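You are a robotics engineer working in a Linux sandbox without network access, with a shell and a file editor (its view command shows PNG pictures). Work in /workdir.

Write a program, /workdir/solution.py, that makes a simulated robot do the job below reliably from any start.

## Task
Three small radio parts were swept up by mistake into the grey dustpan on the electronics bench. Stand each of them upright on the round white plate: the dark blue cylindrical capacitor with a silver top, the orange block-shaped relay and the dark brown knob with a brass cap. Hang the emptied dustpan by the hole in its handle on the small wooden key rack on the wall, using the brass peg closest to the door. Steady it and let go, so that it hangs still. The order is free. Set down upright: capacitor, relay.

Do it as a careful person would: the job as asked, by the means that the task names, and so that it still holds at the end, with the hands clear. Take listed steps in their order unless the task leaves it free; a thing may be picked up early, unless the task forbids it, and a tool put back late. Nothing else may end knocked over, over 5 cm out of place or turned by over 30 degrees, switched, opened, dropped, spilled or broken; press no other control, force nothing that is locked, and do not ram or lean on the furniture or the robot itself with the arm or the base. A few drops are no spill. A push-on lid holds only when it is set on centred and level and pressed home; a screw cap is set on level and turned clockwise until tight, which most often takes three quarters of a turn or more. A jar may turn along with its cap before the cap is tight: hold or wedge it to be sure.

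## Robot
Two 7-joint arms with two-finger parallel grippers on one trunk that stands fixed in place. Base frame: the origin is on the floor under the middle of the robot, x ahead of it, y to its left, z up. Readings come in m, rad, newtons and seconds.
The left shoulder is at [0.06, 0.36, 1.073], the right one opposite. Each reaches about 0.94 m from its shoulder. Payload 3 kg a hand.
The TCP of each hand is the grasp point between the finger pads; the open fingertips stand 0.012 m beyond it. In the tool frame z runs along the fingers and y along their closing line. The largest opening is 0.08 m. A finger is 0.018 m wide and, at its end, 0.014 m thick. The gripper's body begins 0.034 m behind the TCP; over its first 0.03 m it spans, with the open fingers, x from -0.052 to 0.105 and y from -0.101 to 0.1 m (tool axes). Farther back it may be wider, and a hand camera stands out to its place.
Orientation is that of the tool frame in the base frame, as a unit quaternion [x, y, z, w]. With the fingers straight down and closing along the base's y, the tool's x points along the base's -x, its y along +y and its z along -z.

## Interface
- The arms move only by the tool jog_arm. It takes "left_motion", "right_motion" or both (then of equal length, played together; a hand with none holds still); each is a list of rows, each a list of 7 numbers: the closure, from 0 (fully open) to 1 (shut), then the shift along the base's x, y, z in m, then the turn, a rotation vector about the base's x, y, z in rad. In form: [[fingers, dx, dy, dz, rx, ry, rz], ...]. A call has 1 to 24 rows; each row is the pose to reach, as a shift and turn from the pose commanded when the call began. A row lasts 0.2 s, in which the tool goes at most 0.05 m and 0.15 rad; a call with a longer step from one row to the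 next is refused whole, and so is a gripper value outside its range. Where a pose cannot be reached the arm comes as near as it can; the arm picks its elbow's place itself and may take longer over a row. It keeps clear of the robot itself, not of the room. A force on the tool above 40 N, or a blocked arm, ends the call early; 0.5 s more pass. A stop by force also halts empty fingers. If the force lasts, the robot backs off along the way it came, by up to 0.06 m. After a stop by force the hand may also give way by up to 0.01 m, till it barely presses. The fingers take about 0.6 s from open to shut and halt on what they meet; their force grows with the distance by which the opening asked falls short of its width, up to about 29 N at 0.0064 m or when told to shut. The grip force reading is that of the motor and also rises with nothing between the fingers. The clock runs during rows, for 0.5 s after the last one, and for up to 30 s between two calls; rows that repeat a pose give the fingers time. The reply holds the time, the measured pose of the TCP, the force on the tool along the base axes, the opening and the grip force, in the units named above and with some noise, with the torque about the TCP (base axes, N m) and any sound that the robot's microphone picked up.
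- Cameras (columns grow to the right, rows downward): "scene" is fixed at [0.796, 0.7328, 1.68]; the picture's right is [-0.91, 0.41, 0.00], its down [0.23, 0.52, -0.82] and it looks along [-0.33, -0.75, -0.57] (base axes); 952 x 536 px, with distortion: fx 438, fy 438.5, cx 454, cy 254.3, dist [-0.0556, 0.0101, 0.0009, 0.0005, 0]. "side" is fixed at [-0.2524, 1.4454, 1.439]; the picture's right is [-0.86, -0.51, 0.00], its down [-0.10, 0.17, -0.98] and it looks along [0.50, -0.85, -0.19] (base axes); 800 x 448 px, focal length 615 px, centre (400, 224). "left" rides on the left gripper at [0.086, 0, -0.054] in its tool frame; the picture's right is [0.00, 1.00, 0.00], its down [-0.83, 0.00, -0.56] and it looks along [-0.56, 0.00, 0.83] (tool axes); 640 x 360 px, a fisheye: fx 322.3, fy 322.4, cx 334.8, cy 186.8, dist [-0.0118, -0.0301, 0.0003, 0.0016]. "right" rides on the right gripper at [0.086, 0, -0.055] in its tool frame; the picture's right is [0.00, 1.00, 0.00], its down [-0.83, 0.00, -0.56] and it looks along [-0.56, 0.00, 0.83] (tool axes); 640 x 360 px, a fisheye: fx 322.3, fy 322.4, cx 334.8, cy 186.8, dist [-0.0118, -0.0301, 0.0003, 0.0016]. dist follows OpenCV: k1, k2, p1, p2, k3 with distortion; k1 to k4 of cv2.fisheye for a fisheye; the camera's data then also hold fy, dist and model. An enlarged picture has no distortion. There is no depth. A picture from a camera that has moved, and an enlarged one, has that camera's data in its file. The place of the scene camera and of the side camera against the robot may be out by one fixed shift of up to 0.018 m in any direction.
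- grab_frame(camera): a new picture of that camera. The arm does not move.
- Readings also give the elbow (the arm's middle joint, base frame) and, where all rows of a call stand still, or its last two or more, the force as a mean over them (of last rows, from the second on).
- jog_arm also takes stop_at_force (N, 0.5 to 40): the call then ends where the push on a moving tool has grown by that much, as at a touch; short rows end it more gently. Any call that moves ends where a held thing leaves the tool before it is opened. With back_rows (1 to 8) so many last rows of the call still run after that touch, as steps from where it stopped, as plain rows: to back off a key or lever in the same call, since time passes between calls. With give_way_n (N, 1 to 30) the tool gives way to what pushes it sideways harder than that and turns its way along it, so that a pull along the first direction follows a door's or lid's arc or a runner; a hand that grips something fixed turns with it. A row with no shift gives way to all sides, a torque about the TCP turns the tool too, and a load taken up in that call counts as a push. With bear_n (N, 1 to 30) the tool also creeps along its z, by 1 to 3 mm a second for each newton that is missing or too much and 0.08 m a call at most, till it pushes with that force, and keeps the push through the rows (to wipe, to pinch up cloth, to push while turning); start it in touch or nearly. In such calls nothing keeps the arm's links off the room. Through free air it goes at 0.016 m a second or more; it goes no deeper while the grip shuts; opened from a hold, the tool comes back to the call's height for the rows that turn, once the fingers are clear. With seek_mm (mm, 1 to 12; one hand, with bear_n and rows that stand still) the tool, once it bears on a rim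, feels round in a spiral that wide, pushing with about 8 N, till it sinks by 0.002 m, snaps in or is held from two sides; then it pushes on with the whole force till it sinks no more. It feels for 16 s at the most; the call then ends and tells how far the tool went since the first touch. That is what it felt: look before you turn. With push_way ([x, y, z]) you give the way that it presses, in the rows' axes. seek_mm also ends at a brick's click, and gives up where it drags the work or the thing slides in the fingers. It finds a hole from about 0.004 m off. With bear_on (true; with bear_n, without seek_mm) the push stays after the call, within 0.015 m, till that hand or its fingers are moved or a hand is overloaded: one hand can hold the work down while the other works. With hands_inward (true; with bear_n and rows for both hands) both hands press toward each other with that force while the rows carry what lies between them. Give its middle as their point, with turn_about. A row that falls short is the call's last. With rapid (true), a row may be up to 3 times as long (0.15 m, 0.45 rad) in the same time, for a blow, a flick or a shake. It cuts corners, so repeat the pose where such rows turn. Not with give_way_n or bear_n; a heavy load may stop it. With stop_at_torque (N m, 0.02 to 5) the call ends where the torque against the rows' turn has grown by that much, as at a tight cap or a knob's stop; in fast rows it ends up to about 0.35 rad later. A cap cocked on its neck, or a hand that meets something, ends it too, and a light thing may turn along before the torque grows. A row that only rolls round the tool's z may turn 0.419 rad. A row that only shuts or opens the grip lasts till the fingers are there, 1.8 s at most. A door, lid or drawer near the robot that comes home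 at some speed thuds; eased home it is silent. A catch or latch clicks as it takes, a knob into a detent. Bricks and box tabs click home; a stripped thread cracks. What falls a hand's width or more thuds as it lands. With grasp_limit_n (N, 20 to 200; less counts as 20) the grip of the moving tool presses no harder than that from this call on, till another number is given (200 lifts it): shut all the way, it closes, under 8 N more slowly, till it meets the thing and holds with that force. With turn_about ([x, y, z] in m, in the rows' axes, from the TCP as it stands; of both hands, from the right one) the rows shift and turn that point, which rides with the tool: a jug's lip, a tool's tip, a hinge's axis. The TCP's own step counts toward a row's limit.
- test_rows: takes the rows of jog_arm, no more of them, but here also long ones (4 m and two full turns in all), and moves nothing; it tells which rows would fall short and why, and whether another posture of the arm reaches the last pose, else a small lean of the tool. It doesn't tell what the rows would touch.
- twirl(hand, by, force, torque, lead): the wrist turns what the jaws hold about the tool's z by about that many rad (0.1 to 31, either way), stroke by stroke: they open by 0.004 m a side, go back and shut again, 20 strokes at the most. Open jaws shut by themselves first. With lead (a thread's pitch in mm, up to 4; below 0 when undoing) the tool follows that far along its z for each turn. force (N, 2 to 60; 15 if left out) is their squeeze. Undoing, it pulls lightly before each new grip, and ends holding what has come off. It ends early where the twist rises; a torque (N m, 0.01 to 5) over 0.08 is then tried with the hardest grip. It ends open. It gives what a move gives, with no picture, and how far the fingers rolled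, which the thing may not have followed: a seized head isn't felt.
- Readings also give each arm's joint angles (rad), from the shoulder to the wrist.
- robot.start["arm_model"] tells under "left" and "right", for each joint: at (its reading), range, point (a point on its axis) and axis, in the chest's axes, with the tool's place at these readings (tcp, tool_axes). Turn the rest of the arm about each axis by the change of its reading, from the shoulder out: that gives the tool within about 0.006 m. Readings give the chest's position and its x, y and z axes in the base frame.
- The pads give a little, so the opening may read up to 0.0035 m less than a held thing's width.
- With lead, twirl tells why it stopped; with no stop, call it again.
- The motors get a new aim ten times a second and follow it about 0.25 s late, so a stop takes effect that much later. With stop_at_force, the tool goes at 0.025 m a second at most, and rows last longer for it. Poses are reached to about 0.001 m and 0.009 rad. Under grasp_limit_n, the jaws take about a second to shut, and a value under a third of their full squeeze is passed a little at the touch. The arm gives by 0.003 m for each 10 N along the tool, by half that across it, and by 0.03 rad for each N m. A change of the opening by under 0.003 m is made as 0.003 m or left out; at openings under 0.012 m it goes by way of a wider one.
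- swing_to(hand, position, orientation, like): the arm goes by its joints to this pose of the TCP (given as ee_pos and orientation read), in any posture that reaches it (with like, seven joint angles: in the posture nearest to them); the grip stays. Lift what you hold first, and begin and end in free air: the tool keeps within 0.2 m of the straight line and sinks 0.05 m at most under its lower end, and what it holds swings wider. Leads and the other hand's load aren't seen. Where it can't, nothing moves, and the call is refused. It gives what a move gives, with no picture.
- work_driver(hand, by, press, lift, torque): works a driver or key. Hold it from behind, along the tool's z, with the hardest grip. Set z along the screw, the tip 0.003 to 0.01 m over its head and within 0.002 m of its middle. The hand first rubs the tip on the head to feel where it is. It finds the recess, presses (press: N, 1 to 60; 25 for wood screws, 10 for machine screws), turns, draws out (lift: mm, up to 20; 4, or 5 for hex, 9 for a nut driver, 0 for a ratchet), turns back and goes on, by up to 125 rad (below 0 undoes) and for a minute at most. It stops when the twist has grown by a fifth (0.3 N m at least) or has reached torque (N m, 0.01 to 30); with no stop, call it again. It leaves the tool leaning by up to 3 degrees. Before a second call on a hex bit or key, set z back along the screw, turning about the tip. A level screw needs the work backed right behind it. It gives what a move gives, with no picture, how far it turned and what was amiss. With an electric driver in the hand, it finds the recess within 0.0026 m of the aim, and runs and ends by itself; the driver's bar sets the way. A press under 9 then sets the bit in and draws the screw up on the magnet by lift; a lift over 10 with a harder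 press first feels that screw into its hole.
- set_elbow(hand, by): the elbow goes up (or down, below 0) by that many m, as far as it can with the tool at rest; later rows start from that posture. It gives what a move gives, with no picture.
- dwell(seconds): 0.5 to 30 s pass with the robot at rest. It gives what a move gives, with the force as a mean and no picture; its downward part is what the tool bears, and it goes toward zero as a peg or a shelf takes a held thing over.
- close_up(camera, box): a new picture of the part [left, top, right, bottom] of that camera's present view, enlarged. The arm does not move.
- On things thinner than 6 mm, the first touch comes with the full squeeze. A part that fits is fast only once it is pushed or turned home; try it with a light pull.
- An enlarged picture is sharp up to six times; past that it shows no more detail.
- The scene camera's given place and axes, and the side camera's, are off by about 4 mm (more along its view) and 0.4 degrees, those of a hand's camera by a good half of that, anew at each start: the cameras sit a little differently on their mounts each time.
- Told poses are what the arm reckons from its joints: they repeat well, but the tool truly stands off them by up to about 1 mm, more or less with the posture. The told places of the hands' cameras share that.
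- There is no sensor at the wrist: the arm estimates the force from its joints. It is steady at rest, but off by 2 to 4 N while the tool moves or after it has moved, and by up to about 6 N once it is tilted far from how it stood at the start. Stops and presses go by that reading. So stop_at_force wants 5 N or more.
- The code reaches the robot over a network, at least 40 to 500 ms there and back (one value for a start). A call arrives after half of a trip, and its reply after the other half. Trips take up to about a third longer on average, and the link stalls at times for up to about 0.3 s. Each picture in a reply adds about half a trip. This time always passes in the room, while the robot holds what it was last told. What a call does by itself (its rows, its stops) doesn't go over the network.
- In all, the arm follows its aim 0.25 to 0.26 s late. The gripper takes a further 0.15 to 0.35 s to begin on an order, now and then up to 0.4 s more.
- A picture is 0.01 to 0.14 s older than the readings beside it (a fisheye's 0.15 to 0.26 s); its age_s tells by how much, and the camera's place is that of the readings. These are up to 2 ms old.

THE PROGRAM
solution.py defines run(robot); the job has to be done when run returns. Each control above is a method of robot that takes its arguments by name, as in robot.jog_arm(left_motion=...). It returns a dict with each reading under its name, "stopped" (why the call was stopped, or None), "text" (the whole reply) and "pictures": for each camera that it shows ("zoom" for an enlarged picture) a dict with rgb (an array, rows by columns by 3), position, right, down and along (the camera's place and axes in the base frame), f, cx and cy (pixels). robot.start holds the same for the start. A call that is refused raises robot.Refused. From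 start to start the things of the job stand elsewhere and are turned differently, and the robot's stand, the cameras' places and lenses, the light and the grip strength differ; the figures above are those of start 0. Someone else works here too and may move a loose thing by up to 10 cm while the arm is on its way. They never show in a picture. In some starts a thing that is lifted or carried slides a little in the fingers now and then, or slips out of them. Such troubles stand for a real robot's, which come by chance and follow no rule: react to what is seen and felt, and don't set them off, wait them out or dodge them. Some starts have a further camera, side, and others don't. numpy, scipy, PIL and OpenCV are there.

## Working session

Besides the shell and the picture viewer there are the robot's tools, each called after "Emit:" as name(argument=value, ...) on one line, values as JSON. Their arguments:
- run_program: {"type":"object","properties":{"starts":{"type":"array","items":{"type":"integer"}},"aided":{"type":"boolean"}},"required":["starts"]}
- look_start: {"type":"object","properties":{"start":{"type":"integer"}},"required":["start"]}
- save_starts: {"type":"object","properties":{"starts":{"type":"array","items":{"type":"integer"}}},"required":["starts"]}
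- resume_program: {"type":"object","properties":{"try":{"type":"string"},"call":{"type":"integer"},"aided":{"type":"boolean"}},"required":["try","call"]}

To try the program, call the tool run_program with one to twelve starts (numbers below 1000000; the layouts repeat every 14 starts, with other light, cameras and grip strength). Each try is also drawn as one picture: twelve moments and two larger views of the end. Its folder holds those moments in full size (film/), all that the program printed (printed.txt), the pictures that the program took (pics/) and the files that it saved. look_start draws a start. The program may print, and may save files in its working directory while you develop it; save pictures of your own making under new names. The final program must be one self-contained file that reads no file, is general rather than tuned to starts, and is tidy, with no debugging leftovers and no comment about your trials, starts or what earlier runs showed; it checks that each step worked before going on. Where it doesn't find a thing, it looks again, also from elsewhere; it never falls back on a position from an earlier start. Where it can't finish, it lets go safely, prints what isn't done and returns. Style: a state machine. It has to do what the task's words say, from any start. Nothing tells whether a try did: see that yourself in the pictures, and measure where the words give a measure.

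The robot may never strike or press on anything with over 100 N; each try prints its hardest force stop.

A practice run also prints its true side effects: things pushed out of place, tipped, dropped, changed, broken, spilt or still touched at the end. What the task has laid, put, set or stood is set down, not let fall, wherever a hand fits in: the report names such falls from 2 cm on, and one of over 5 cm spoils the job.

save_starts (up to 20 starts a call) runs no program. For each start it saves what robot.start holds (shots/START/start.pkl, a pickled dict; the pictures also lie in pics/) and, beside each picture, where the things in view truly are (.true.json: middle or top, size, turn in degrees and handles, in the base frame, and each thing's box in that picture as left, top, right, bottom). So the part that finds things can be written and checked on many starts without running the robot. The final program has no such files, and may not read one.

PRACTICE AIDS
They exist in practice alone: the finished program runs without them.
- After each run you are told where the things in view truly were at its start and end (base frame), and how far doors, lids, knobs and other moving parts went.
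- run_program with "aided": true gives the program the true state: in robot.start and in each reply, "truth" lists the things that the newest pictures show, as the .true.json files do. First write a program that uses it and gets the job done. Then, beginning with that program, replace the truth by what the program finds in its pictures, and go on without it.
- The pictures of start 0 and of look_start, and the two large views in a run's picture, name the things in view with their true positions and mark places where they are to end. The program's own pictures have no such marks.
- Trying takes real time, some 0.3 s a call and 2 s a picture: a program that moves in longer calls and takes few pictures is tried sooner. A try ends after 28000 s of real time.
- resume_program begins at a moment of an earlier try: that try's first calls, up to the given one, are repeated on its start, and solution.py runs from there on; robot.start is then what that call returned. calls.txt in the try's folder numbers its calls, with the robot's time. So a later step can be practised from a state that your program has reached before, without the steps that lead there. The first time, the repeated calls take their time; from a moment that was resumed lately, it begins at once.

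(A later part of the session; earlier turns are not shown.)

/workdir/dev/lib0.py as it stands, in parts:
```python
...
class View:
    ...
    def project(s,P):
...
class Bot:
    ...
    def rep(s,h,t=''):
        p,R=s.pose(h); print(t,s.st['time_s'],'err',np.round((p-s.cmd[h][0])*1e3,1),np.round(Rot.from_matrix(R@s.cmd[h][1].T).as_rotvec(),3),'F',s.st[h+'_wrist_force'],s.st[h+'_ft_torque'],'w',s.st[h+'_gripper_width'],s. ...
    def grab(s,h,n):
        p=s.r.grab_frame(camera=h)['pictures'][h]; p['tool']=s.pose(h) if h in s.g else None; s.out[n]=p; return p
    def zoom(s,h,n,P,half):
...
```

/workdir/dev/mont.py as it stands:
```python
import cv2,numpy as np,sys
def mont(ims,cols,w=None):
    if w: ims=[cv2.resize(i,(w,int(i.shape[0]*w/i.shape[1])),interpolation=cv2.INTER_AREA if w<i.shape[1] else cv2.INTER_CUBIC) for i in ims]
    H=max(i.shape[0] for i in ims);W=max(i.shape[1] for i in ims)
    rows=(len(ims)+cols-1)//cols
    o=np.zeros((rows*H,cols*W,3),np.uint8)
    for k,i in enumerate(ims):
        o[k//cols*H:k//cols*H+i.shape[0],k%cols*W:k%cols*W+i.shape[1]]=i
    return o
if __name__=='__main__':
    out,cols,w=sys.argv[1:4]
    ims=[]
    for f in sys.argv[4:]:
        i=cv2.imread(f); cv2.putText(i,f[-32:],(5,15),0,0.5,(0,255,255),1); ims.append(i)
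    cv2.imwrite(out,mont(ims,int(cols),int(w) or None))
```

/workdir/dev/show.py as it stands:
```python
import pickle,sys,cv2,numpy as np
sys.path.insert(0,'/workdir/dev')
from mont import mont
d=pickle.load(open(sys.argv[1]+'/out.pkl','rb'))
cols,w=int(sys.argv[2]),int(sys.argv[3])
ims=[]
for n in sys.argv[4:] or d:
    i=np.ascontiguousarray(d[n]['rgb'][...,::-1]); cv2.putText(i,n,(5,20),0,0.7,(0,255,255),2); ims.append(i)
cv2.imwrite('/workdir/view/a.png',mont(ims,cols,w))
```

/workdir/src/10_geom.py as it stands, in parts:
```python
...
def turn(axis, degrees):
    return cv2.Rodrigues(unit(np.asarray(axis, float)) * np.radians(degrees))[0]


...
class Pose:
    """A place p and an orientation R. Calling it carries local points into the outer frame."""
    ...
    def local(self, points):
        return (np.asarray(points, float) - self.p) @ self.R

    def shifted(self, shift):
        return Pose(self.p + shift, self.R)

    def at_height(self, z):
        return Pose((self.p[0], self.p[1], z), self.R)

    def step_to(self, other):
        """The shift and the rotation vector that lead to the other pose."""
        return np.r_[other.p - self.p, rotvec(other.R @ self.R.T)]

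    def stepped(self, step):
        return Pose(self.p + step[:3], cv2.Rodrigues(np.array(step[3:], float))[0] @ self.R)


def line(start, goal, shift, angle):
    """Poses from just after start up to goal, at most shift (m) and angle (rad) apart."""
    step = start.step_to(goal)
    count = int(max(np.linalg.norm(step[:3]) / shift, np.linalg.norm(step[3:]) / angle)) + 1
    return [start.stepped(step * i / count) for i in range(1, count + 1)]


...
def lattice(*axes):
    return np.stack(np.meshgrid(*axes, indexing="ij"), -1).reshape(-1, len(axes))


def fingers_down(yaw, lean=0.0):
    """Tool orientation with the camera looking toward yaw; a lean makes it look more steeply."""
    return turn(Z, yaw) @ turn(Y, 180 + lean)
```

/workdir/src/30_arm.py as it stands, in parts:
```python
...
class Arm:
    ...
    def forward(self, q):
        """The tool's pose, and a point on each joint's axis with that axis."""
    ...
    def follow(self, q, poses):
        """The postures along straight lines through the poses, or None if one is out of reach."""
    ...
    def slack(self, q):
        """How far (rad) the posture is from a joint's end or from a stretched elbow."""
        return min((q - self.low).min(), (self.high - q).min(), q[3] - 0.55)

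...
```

```bash
cd /workdir && cat > src/20_shapes.py <<'E'
# ---------------------------------------------------------------- shapes (m)

BENCH_Z = 0.86
# The furniture as boxes in the bench frame: its origin is on the floor under the bench top's
# free corner, x runs along the front edge and y points away from the wall.
WALL_Y = -0.71
FURNITURE = np.array([
    ((0, WALL_Y, 0), (2, 0, BENCH_Z)),                     # bench
    ((-3, -2, 0), (3, WALL_Y, 3)),                         # wall
    ((-1.1, -2, 0), (-0.16, WALL_Y + 0.022, 2.1)),         # door and frame
    ((-0.36, -2, 0.92), (-0.30, WALL_Y + 0.08, 0.98)),     # door knob
    ((0.01, -2, 1.255), (2, WALL_Y + 0.28, 1.29)),         # shelf
    ((0.01, -2, 0), (0.035, WALL_Y + 0.115, 1.29)),        # shelf's leg
    ((0.55, -2, 1.29), (2, WALL_Y + 0.26, 1.6)),           # books
    ((0.24, -2, 0), (1.0, WALL_Y + 0.365, 1.01)),          # instruments with their controls
    ((0.28, -2, 0), (1.0, WALL_Y + 0.33, 1.1)),            # fan and oscilloscope top
])
RACK_REGION = np.array([-0.08, WALL_Y, 1.33])              # the wall between shelf and door

E
cat > src/40_rig.py <<'E'
# ---------------------------------------------------------------- moving

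class Trouble(Exception):
    """A step didn't work; the state machine decides what follows."""


class Rig:
    """The robot's arms and hand cameras, with a check of every path against the furniture."""

    OPENING = 0.08

    def __init__(self, robot):
        self.robot, self.reading = robot, robot.start
        chest = Pose(robot.start["chest position"], np.array(robot.start["chest axes"]).T)
        self.arms = {hand: Arm(robot.start["arm_model"][hand], chest) for hand in HANDS}
        self.closure = {hand: 0.0 for hand in HANDS}
        self.load = {hand: np.zeros((0, 4)) for hand in HANDS}
        self.bench = None
        self.random = np.random.default_rng(0)

    def pose(self, hand):
        orientation = Rotation.from_quat(self.reading[hand + "_orientation"])
        return Pose(self.reading[hand + "_ee_pos"], orientation.as_matrix())

    def joints(self, hand):
        return np.array(self.reading[hand + "_joint angles"])

    def width(self, hand):
        return self.reading[hand + "_gripper_width"]

    def force(self, hand):
        return np.array(self.reading[hand + "_wrist_force"])

    def wait(self, seconds):
        self.reading = self.robot.dwell(seconds=seconds)

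    def jog(self, hand, steps, **options):
        rows = [[self.closure[hand], *map(float, step)] for step in steps]
        self.reading = self.robot.jog_arm(**{hand + "_motion": rows}, **options)
        return self.reading["stopped"]

    def fingers(self, hand, opening):
        self.closure[hand] = float(np.clip(1 - opening / self.OPENING, 0, 1))
        self.jog(hand, np.zeros((4, 6)))

    def move(self, hand, *goals, pace=1.0, **options):
        """Go through the poses on straight lines, easing in and out. Returns why it stopped."""
        path = [self.pose(hand)]
        for goal in goals:
            path += line(path[-1], goal, 0.0045 * pace, 0.013 * pace)
        for piece in np.array_split(np.arange(1, len(path)), (len(path) - 2) // 140 + 1):
            rows = int(np.ceil(len(piece) * np.pi / 20))
            eased = (1 - np.cos(np.arange(1, rows + 1) * np.pi / rows)) / 2
            start = path[piece[0] - 1]
            steps = [start.step_to(path[piece[0] - 1 + round(e * len(piece))]) for e in eased]
            stopped = self.jog(hand, steps + steps[-1:], **options)
            if stopped:
                return stopped
        return None

    def creep(self, hand, shift, row, force):
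        """Go slowly along the shift until something pushes back. Returns why it stopped."""
        rows = int(np.ceil(np.linalg.norm(shift) / row))
        for piece in np.array_split(np.arange(rows), (rows - 1) // 24 + 1):
            steps = np.outer(np.arange(1, len(piece) + 1) / rows, np.r_[shift, 0, 0, 0])
            stopped = self.jog(hand, steps, stop_at_force=force)
            if stopped:
                return stopped
        return None

    def gap(self, balls):
        """The least distance of the balls from the furniture."""
        centres = self.bench.local(balls[:, :3])[:, None]
        outside = np.maximum(np.maximum(FURNITURE[:, 0] - centres, centres - FURNITURE[:, 1]), 0)
        return (np.linalg.norm(outside, axis=2) - balls[:, 3:]).min()

    def clearance(self, hand, q):
        """The least distance of an arm and its load from the furniture and the other arm."""
        other = HANDS[hand == "left"]
        balls, load = self.arms[hand].balls(q), self.load[hand]
        balls = np.vstack([balls, np.c_[self.arms[hand].forward(q)[0](load[:, :3]), load[:, 3]]])
        theirs = self.arms[other].balls(self.joints(other))
        apart = np.linalg.norm(balls[:, None, :3] - theirs[:, :3], axis=2) - balls[:, 3:] - theirs[:, 3]
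        return min(self.gap(balls), apart.min() - 0.02)

    def rate(self, hand, poses, q=None):
        """How much room (m) a path leaves, counting the joints' room too; below 0 it won't do."""
        arm = self.arms[hand]
        postures = arm.follow(self.joints(hand) if q is None else q, poses)
        if postures is None:
            return -1.0
        return min(min(self.clearance(hand, q), 0.25 * (arm.slack(q) - 0.03)) for q in postures)

    def route(self, hand, goal, then=(), room=0.03, tries=60):
        """The best way found to the goal, from which the further poses can be reached."""
        start = self.pose(hand)
        step = start.step_to(goal)
        best, best_score = None, -np.inf
        for attempt in range(tries):
            path = [goal]
            if attempt:
                spread = 0.05 + 0.12 * attempt / tries
                via = np.r_[step[:3] * self.random.uniform(0.2, 0.8) + self.random.normal(0, spread, 3),
                            step[3:] * self.random.uniform(0.1, 0.9)]
                path = [start.stepped(via), goal]
            rating = self.rate(hand, path)
            if rating > best_score:
                best, best_score = path, rating
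            if best_score >= room:
                break
        print('route',hand,attempt,round(best_score,3))
        return best if best_score > 0.003 else None

    def travel(self, hand, goal, pace=1.0, **options):
        path = self.route(hand, goal, **options)
        if path is None:
            raise Trouble(f"the {hand} hand has no free way")
        stopped = self.move(hand, *path, pace=pace)
        if stopped:
            raise Trouble(f"the {hand} hand was stopped: {stopped}")


E
cat > dev/proto.py <<'E'
import pickle
CAM=np.array([0.086,0,-0.055]); AL=np.array([-0.5634,0,0.8262])
def run(robot):
    np.set_printoptions(precision=4,suppress=True,linewidth=200)
    out={}
    try: go(robot,out)
    except Trouble as e: print('TROUBLE',e)
    finally: pickle.dump(out,open('out.pkl','wb'))
def go(robot,out):
    rig=Rig(robot); T={}
    def upd(r):
        for t in r.get('truth',[]):
            o=T.get(t['name'])
            if o and 'centre' in t and np.linalg.norm(np.subtract(o['centre'],t['centre']))>0.0025: print('      moved',t['name'],t['centre'],t['yaw'],t['tilt'])
            T[t['name']]=t
    upd(robot.start)
    def rep(h,n): upd(rig.reading); print(n,rig.reading['time_s'],rig.pose(h).p,rig.force(h),rig.width(h),rig.reading[h+'_grasp_force'],rig.reading['stopped'] or '',[l for l in rig.reading['text'].split('\n') if 'sound' in l or 'hear' in l])
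    def grab(h,n):
        r=robot.grab_frame(camera=h); upd(r); p=r['pictures'][h]; p['truth']=dict(T); out[n]=p
        if h in HANDS: p['tool']=(rig.pose(h).p,rig.pose(h).R)
    def zoom(h,n,P,half):
        p=dict(robot.start['pictures'][h]); t=rig.pose(h); R=t.R
        p.update(position=t(CAM),right=R[:,1],along=R@AL,down=np.cross(R@AL,R[:,1]))
        c=np.clip(View(p).project(P),half,[640-half,360-half])
        r=robot.close_up(camera=h,box=[int(c[0]-half),int(c[1]-half),int(c[0]+half),int(c[1]+half)]); upd(r)
        p=r['pictures']['zoom']; p['truth']=dict(T); p['tool']=(t.p,t.R); out[n]=p
    yaw=T['dustpan']['yaw']; B=turn(Z,yaw)
    rig.bench=Pose(np.array(T['right key peg']['top'])*[1,1,0]+B@[0.12,0.674,0],B)
    h='left' if yaw>20 else 'right'; o=HANDS[h=='left']
    park={'left':Pose((0.3,0.5,1.42),fingers_down(20)),'right':Pose((0.3,-0.3,1.42),fingers_down(0))}
    rig.travel(o,park[o])
    pan=Pose(np.array(T['dustpan']['centre']),B).shifted(-0.043*B[:,0]).at_height(BENCH_Z)
    R=fingers_down(yaw,15); P=pan((0.08,0,0)); rig.travel(h,Pose(P-R@(CAM+AL*0.33),R)); grab(h,'survey'); zoom(h,'surveyz',P,150)
    for n,zz,off in (('capacitor',0.881,(0.0,-0.03)),('spare knob',0.881,(0.035,0.018)),('relay',0.881,(-0.035,0.018))):
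        c=np.array(T[n]['centre']); g=Pose((c[0],c[1],zz),fingers_down(yaw))
        rig.closure[h]=0.3; rig.travel(h,g.shifted(0.06*Z),room=0.02); zoom(h,n+' hover',c,90); rep(h,n)
        c=np.array(T[n]['centre']); g=Pose((c[0],c[1],zz),fingers_down(yaw))
        rig.move(h,g.shifted(0.05*Z),g,pace=0.4); rig.fingers(h,0); rep(h,' closed')
        rig.move(h,g.shifted(0.065*Z),pace=0.5); rep(h,' lifted')
        s=Pose(np.array(T['side plate']['centre'])+B@[*off,0],g.R).at_height(zz+0.065)
        rig.travel(h,s,room=0.01); grab(h,n+' over'); rep(h,' over')
        s=Pose(np.array(T['side plate']['centre'])+B@[*off,0],g.R)
        rig.move(h,s.at_height(zz+0.015),pace=0.5)
        rig.creep(h,-0.02*Z,0.001,5); rep(h,' touch')
        rig.fingers(h,rig.width(h)+0.016); rep(h,' open'); rig.move(h,s.at_height(zz+0.065),pace=0.5); rig.fingers(h,0.08); grab(h,n+' placed')
        print('   ',T[n])
    rig.travel(h,Pose(pan((0,0,0.25)),fingers_down(yaw)),room=0.01)
    if h=='left': rig.travel(h,park[h])
    h='right'
    B2=turn(Z,T['dustpan']['yaw']); pan=Pose(np.array(T['dustpan']['centre']),B2).shifted(-0.043*B2[:,0]).at_height(BENCH_Z)
    grip=Pose((-0.046,0,0.047),fingers_down(0,12)); hole=np.array([-0.114,0,0.0545])
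    tip=np.array(T['right key peg']['top'])+B@[0,0.0245,0.002]
    def hung(p,t): 
        R=B@turn(X,t)@np.c_[-Z,-X,Y]; return Pose(np.array(p)-R@hole,R)
    ax=hung(tip,12).R[:,2]
    rig.closure[h]=0.3
    rig.travel(h,(pan*grip).shifted(0.08*Z)); grab(h,'handle'); zoom(h,'handlez',pan((-0.06,0,0.05)),170)
    rig.move(h,pan*grip,pace=0.4); grab(h,'pre'); rig.fingers(h,0); rep(h,'pan closed'); grab(h,'held0')
    rig.move(h,(pan*grip).shifted(0.07*Z),pace=0.3); rep(h,'pan lifted'); grab(h,'held1'); print(T['dustpan'])
    pts=np.vstack([lattice(np.linspace(0.02,0.2,6),np.linspace(-0.1,0.1,6),[0.022])])
    rig.load[h]=np.c_[grip.local(pts),np.full(len(pts),0.03)]
    rig.travel(h,hung(tip+0.08*ax-0.04*B[:,0],12)*grip,pace=0.6,tries=150); rep(h,'pan front'); grab(h,'held2'); print(T['dustpan'],rig.joints(h))
    zoom(h,'peg1',tip,80)
    rig.move(h,hung(tip+0.02*ax,12)*grip,pace=0.3); rep(h,'pan near'); grab(h,'held3'); zoom(h,'peg2',tip,80)
    rig.creep(h,-0.045*ax,0.002,5); rep(h,'in'); grab(h,'held4'); zoom(h,'peg3',tip,80); grab('scene','scene'); print(T['dustpan'])
    if rig.reading['stopped']: return
    rig.creep(h,-0.002*Z,0.0005,5); rep(h,'down')
    rig.fingers(h,0.035); rep(h,'open'); grab(h,'rel1'); print(T['dustpan'])
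    rig.fingers(h,0.06)
    rig.move(h,rig.pose(h).shifted(0.1*B[:,1]),pace=0.3); grab(h,'rel2'); print(T['dustpan']); rig.wait(1);grab(h,'rel3'); print(T['dustpan'])
E
sed -n '/^class View/,/^def Rz/p' dev/lib0.py | head -n -1 > /tmp/view.py
cat src/10* src/20* src/30* src/40* /tmp/view.py dev/proto.py > solution.py
```

```text
(no output)
```

Emit:
run_program(starts=[0], aided=true)

```text
start 0: the program ran to its end; ended at 157 s after 74 calls; force stops 0; side effects: none; picture: runs/005_start0/film.png
truly, at the start (base frame, m): capacitor middle [0.516, 0.262, 0.876], turned 135.0 degrees; side plate middle [0.668, 0.025, 0.87], turned 37.0 degrees; relay middle [0.6, 0.345, 0.876], turned 135.0 degrees; spare knob middle [0.544, 0.318, 0.872], turned 135.0 degrees; dustpan middle [0.518, 0.263, 0.892], turned 45.0 degrees; right key peg top [0.675, -0.264, 1.333], turned -135.0 degrees
truly, at the end (base frame, m): capacitor middle [0.689, 0.003, 0.879], turned 135.0 degrees; side plate middle [0.668, 0.025, 0.87], turned 37.0 degrees; relay middle [0.631, 0.013, 0.877], turned 135.0 degrees; spare knob middle [0.681, 0.062, 0.874], turned 135.0 degrees; dustpan middle [0.668, -0.258, 1.17], turned 136.0 degrees; right key peg top [0.675, -0.264, 1.333], turned -135.0 degrees
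truly, parts that move: test fan rotor turns from 0 (shut) to 360 (open) degrees: -0 at the start, -0 to -0 on the way, -0 at the end; supply switch turns from 0 (shut) to 50 (open) degrees: -0 at the start, -0 to -0 on the way, -0 at the end; supply voltage dial turns from 0 (shut) to 120 (open) degrees: 0 at the start, 0 to 0 on the way, 0 at the end; oscilloscope gain dial turns from 0 (shut) to 120 (open) degrees: 0 at the start, 0 to 0 on the way, 0 at the end; oscilloscope source dial turns from 0 (shut) to 90 (open) degrees: 0 at the start, 0 to 0 on the way, 0 at the end
  []
route left 5 0.017
      moved relay [0.631, 0.014, 0.941] 135.0 4
 over 78.9 [0.6306 0.0138 0.9455] [-0.2  0.6  0.2] 0.028 28.9  []
      moved relay [0.631, 0.013, 0.878] 135.0 4
 touch 85.9 [0.6305 0.0122 0.8829] [-0.9  1.3  0.9] 0.028 30.0 stopped in row 17 (left hand): the force on the tool changed by as much as was asked; the commanded pose now lies on the row's line, as far along as the tool got []
 open 88.0 [0.6305 0.0122 0.8829] [-0.8  1.2  0.9] 0.0441 0.0  []
    {'name': 'relay', 'centre': [0.631, 0.013, 0.877], 'size': [0.028, 0.02, 0.022], 'yaw': 135.0, 'tilt': 0, 'foot_top_z': [0.866, 0.888]}
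route left 8 0.042
route left 0 0.164
route right 0 0.092
pan closed 115.4 [0.4549 0.2001 0.9079] [ 2.  -0.4  0.2] 0.022 28.9  []
      moved dustpan [0.518, 0.263, 0.96] 45.0 1
pan lifted 119.0 [0.4553 0.2    0.9766] [ 1.6 -0.2 -2.5] 0.022 28.8  []
{'name': 'dustpan', 'centre': [0.518, 0.263, 0.96], 'size': [0.343, 0.245, 0.064], 'yaw': 45.0, 'tilt': 1, 'foot_top_z': [0.926, 0.994], 'handles': [[0.435, 0.179, 0.978]]}
route right 7 0.03
      moved dustpan [0.567, -0.212, 1.192] 134.0 78
pan front 130.1 [ 0.569  -0.214   1.2834] [ 2.4 -1.6  2. ] 0.022 29.1  []
{'name': 'dustpan', 'centre': [0.567, -0.212, 1.192], 'size': [0.343, 0.245, 0.064], 'yaw': 134.0, 'tilt': 78, 'foot_top_z': [1.018, 1.367], 'handles': [[0.572, -0.217, 1.312]]} [ 0.567 -0.248  0.08   2.236 -1.609  1.44  -1.147]
      moved dustpan [0.636, -0.227, 1.18] 137.0 79
pan near 134.4 [ 0.6386 -0.2286  1.2712] [ 0.9 -1.6  2.8] 0.022 28.6  []
      moved dustpan [0.668, -0.258, 1.17] 136.0 79
in 141.3 [ 0.6704 -0.2597  1.2618] [ 1.7 -1.5  2.5] 0.022 29.2  []
{'name': 'dustpan', 'centre': [0.668, -0.257, 1.17], 'size': [0.343, 0.245, 0.064], 'yaw': 136.0, 'tilt': 78, 'foot_top_z': [0.996, 1.345], 'handles': [[0.673, -0.262, 1.29]]}
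down 145.0 [ 0.6703 -0.2599  1.2615] [ 2.1 -1.8  7. ] 0.022 29.3  []
open 147.4 [ 0.6702 -0.26    1.2615] [ 2.2 -1.1  4.9] 0.035 0.0  []
{'name': 'dustpan', 'centre': [0.668, -0.258, 1.17], 'size': [0.343, 0.245, 0.064], 'yaw': 136.0, 'tilt': 79, 'foot_top_z': [0.995, 1.345], 'handles': [[0.673, -0.262, 1.29]]}
{'name': 'dustpan', 'centre': [0.668, -0.258, 1.17], 'size': [0.343, 0.245, 0.064], 'yaw': 136.0, 'tilt': 79, 'foot_top_z': [0.995, 1.345], 'handles': [[0.673, -0.262, 1.29]]}
{'name': 'dustpan', 'centre': [0.668, -0.258, 1.17], 'size': [0.343, 0.245, 0.064], 'yaw': 136.0, 'tilt': 79, 'foot_top_z': [0.995, 1.345], 'handles': [[0.673, -0.262, 1.29]]}
```

```bash
cd /workdir && head -36 runs/005_start0/printed.txt | cut -c1-170; python3 dev/show.py runs/005_start0 3 512 surveyz "capacitor hover" handlez peg1 peg2 peg3; cp view/a.png view/b.png;  python3 dev/show.py runs/005_start0 3 512 "spare knob over" "relay placed" held1 held3 rel2 scene; python3 -c "
import cv2,numpy as np
cv2.imwrite('view/a.png',np.vstack([cv2.imread('view/b.png'),cv2.imread('view/a.png')]))"
```

```text
route right 0 0.16
route left 0 0.147
route left 0 0.098
capacitor 10.2 [0.5155 0.2611 0.9416] [ 0.  -0.2  0. ] 0.056 0.0  []
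 closed 15.6 [0.5161 0.2629 0.8805] [ 0.1 -1.1  0.8] 0.0196 29.0  []
      moved capacitor [0.515, 0.261, 0.942] 135.0 1
 lifted 17.8 [0.5161 0.2616 0.9462] [0.2 0.1 0.4] 0.0196 28.5  []
route left 0 0.02
      moved capacitor [0.689, 0.004, 0.942] 135.0 1
 over 21.1 [0.6894 0.0043 0.9461] [ 0.1  0.7 -0.1] 0.0196 28.5  []
      moved capacitor [0.689, 0.003, 0.879] 135.0 1
 touch 28.0 [0.6897 0.0036 0.8833] [1.2 0.4 0.6] 0.0196 28.3 stopped in row 17 (left hand): the force on the tool changed by as much as was asked; the commanded pose now 
 open 30.2 [0.6897 0.0036 0.8833] [1.2 0.5 0.4] 0.0353 0.0  []
    {'name': 'capacitor', 'centre': [0.689, 0.003, 0.879], 'size': [0.019, 0.019, 0.025], 'yaw': 135.0, 'tilt': 0, 'foot_top_z': [0.866, 0.892]}
route left 0 0.024
spare knob 39.1 [0.5439 0.3181 0.9412] [ 0.3 -0.1  0.6] 0.0556 0.0  []
 closed 44.3 [0.5443 0.3177 0.8812] [0.  0.7 2. ] 0.0161 28.3  []
      moved spare knob [0.544, 0.318, 0.936] 135.0 0
 lifted 46.4 [0.5435 0.3177 0.9451] [-1.2 -0.1 -1.1] 0.0161 29.0  []
route left 0 0.022
      moved spare knob [0.68, 0.063, 0.937] 135.0 0
 over 49.8 [0.68   0.0628 0.9465] [-0.8  0.   0.1] 0.0161 29.2  []
      moved spare knob [0.681, 0.062, 0.874] 135.0 0
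 touch 56.4 [0.6802 0.0618 0.8833] [ 0.7 -0.1  0.8] 0.0161 29.2 stopped in row 15 (left hand): the force on the tool changed by as much as was asked; the commanded pose n
 open 58.5 [0.6803 0.0618 0.8833] [0.5 0.  1. ] 0.0322 0.0  []
    {'name': 'spare knob', 'centre': [0.681, 0.062, 0.874], 'size': [0.026, 0.026, 0.016], 'yaw': 135.0, 'tilt': 0, 'foot_top_z': [0.866, 0.882]}
route left 13 0.029
relay 67.6 [0.5999 0.3456 0.9417] [-0.9 -0.1  0.7] 0.0556 0.0  []
 closed 72.8 [0.6003 0.3443 0.8807] [-0.8  0.9  0.9] 0.028 29.4  []
      moved relay [0.6, 0.345, 0.941] 135.0 4
 lifted 74.9 [0.5996 0.3447 0.9463] [-0.1  0.1  0.7] 0.028 29.2  []
route left 5 0.017
      moved relay [0.631, 0.014, 0.941] 135.0 4
 over 78.9 [0.6306 0.0138 0.9455] [-0.2  0.6  0.2] 0.028 28.9  []
      moved relay [0.631, 0.013, 0.878] 135.0 4
 touch 85.9 [0.6305 0.0122 0.8829] [-0.9  1.3  0.9] 0.028 30.0 stopped in row 17 (left hand): the force on the tool changed by as much as was asked; the commanded pose no
```

View /workdir/view/a.png

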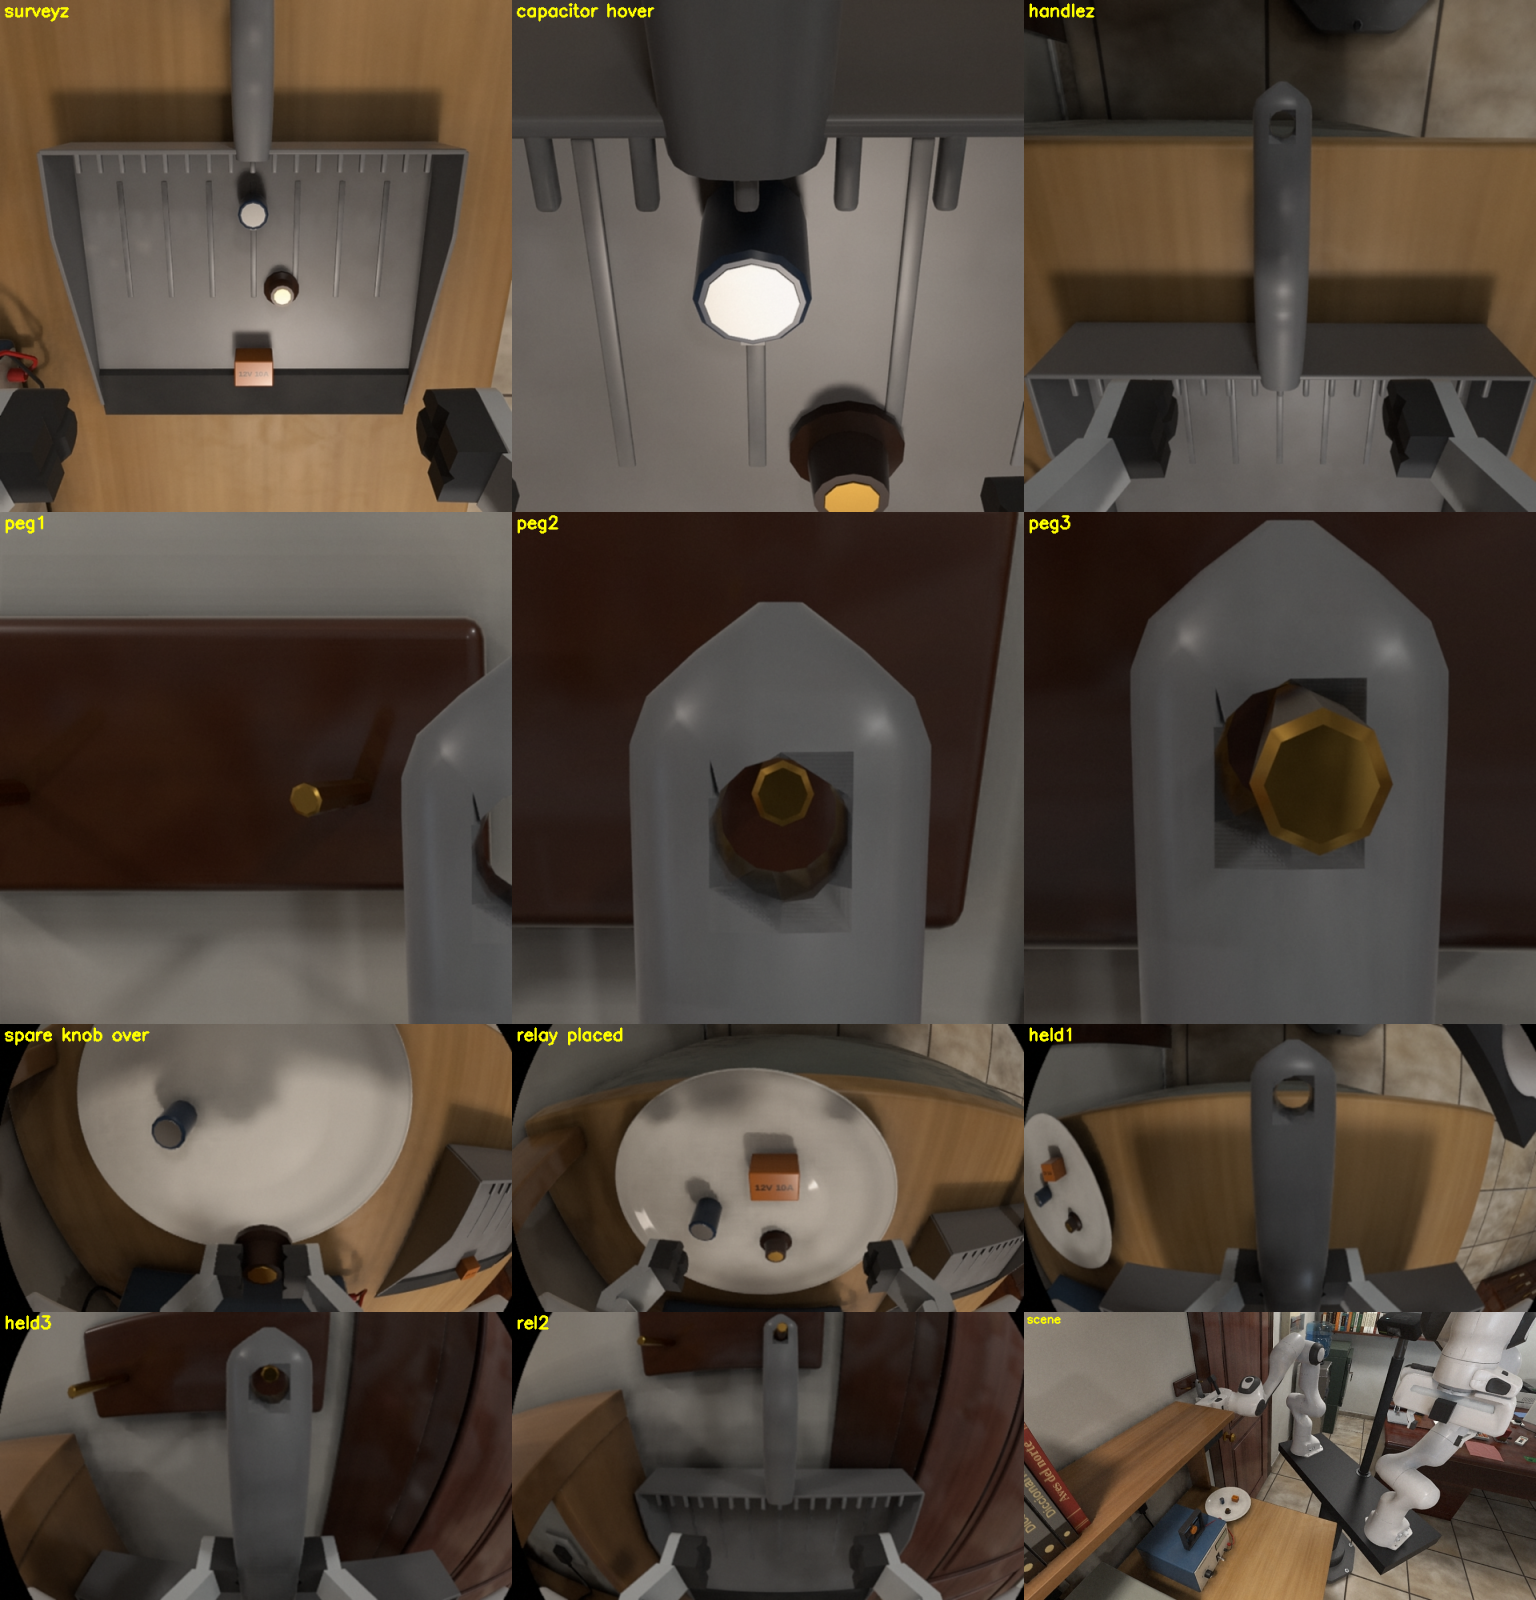

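```bash
cd /workdir && python3 - <<'E'
s=open('dev/proto.py').read()
s=s.replace("    out={}\n    try:","    out={}\n    import sys; sys.stdout=open('log.txt','w',buffering=1)\n    try:")
s=s.replace("    finally: pickle","    finally: sys.stdout=sys.__stdout__; pickle")
s=s.replace("    rig.closure[h]=0.3\n    rig.travel(h,(pan*grip)","""    for k,du in enumerate((0.04,-0.06)):
        rig.travel(h,hung(tip+0.12*ax+du*B[:,0]+0.06*Z,12)*grip,room=0.02); grab(h,f'rack{k}'); zoom(h,f'rackz{k}',tip+0.04*B[:,0],150)
    rig.closure[h]=0.3
    rig.travel(h,(pan*grip)""")
s=s.replace("    import sys; sys.stdout=open('log.txt','w',buffering=1)\n","").replace("sys.stdout=sys.__stdout__; ","")
s="import builtins\n_log=open('log.txt','w',buffering=1)\ndef print(*a): builtins.print(*a,file=_log)\n"+s
open('dev/proto.py','w').write(s)
E
cat src/10* src/20* src/30* src/40* /tmp/view.py dev/proto.py > solution.py
```

```text
(no output)
```

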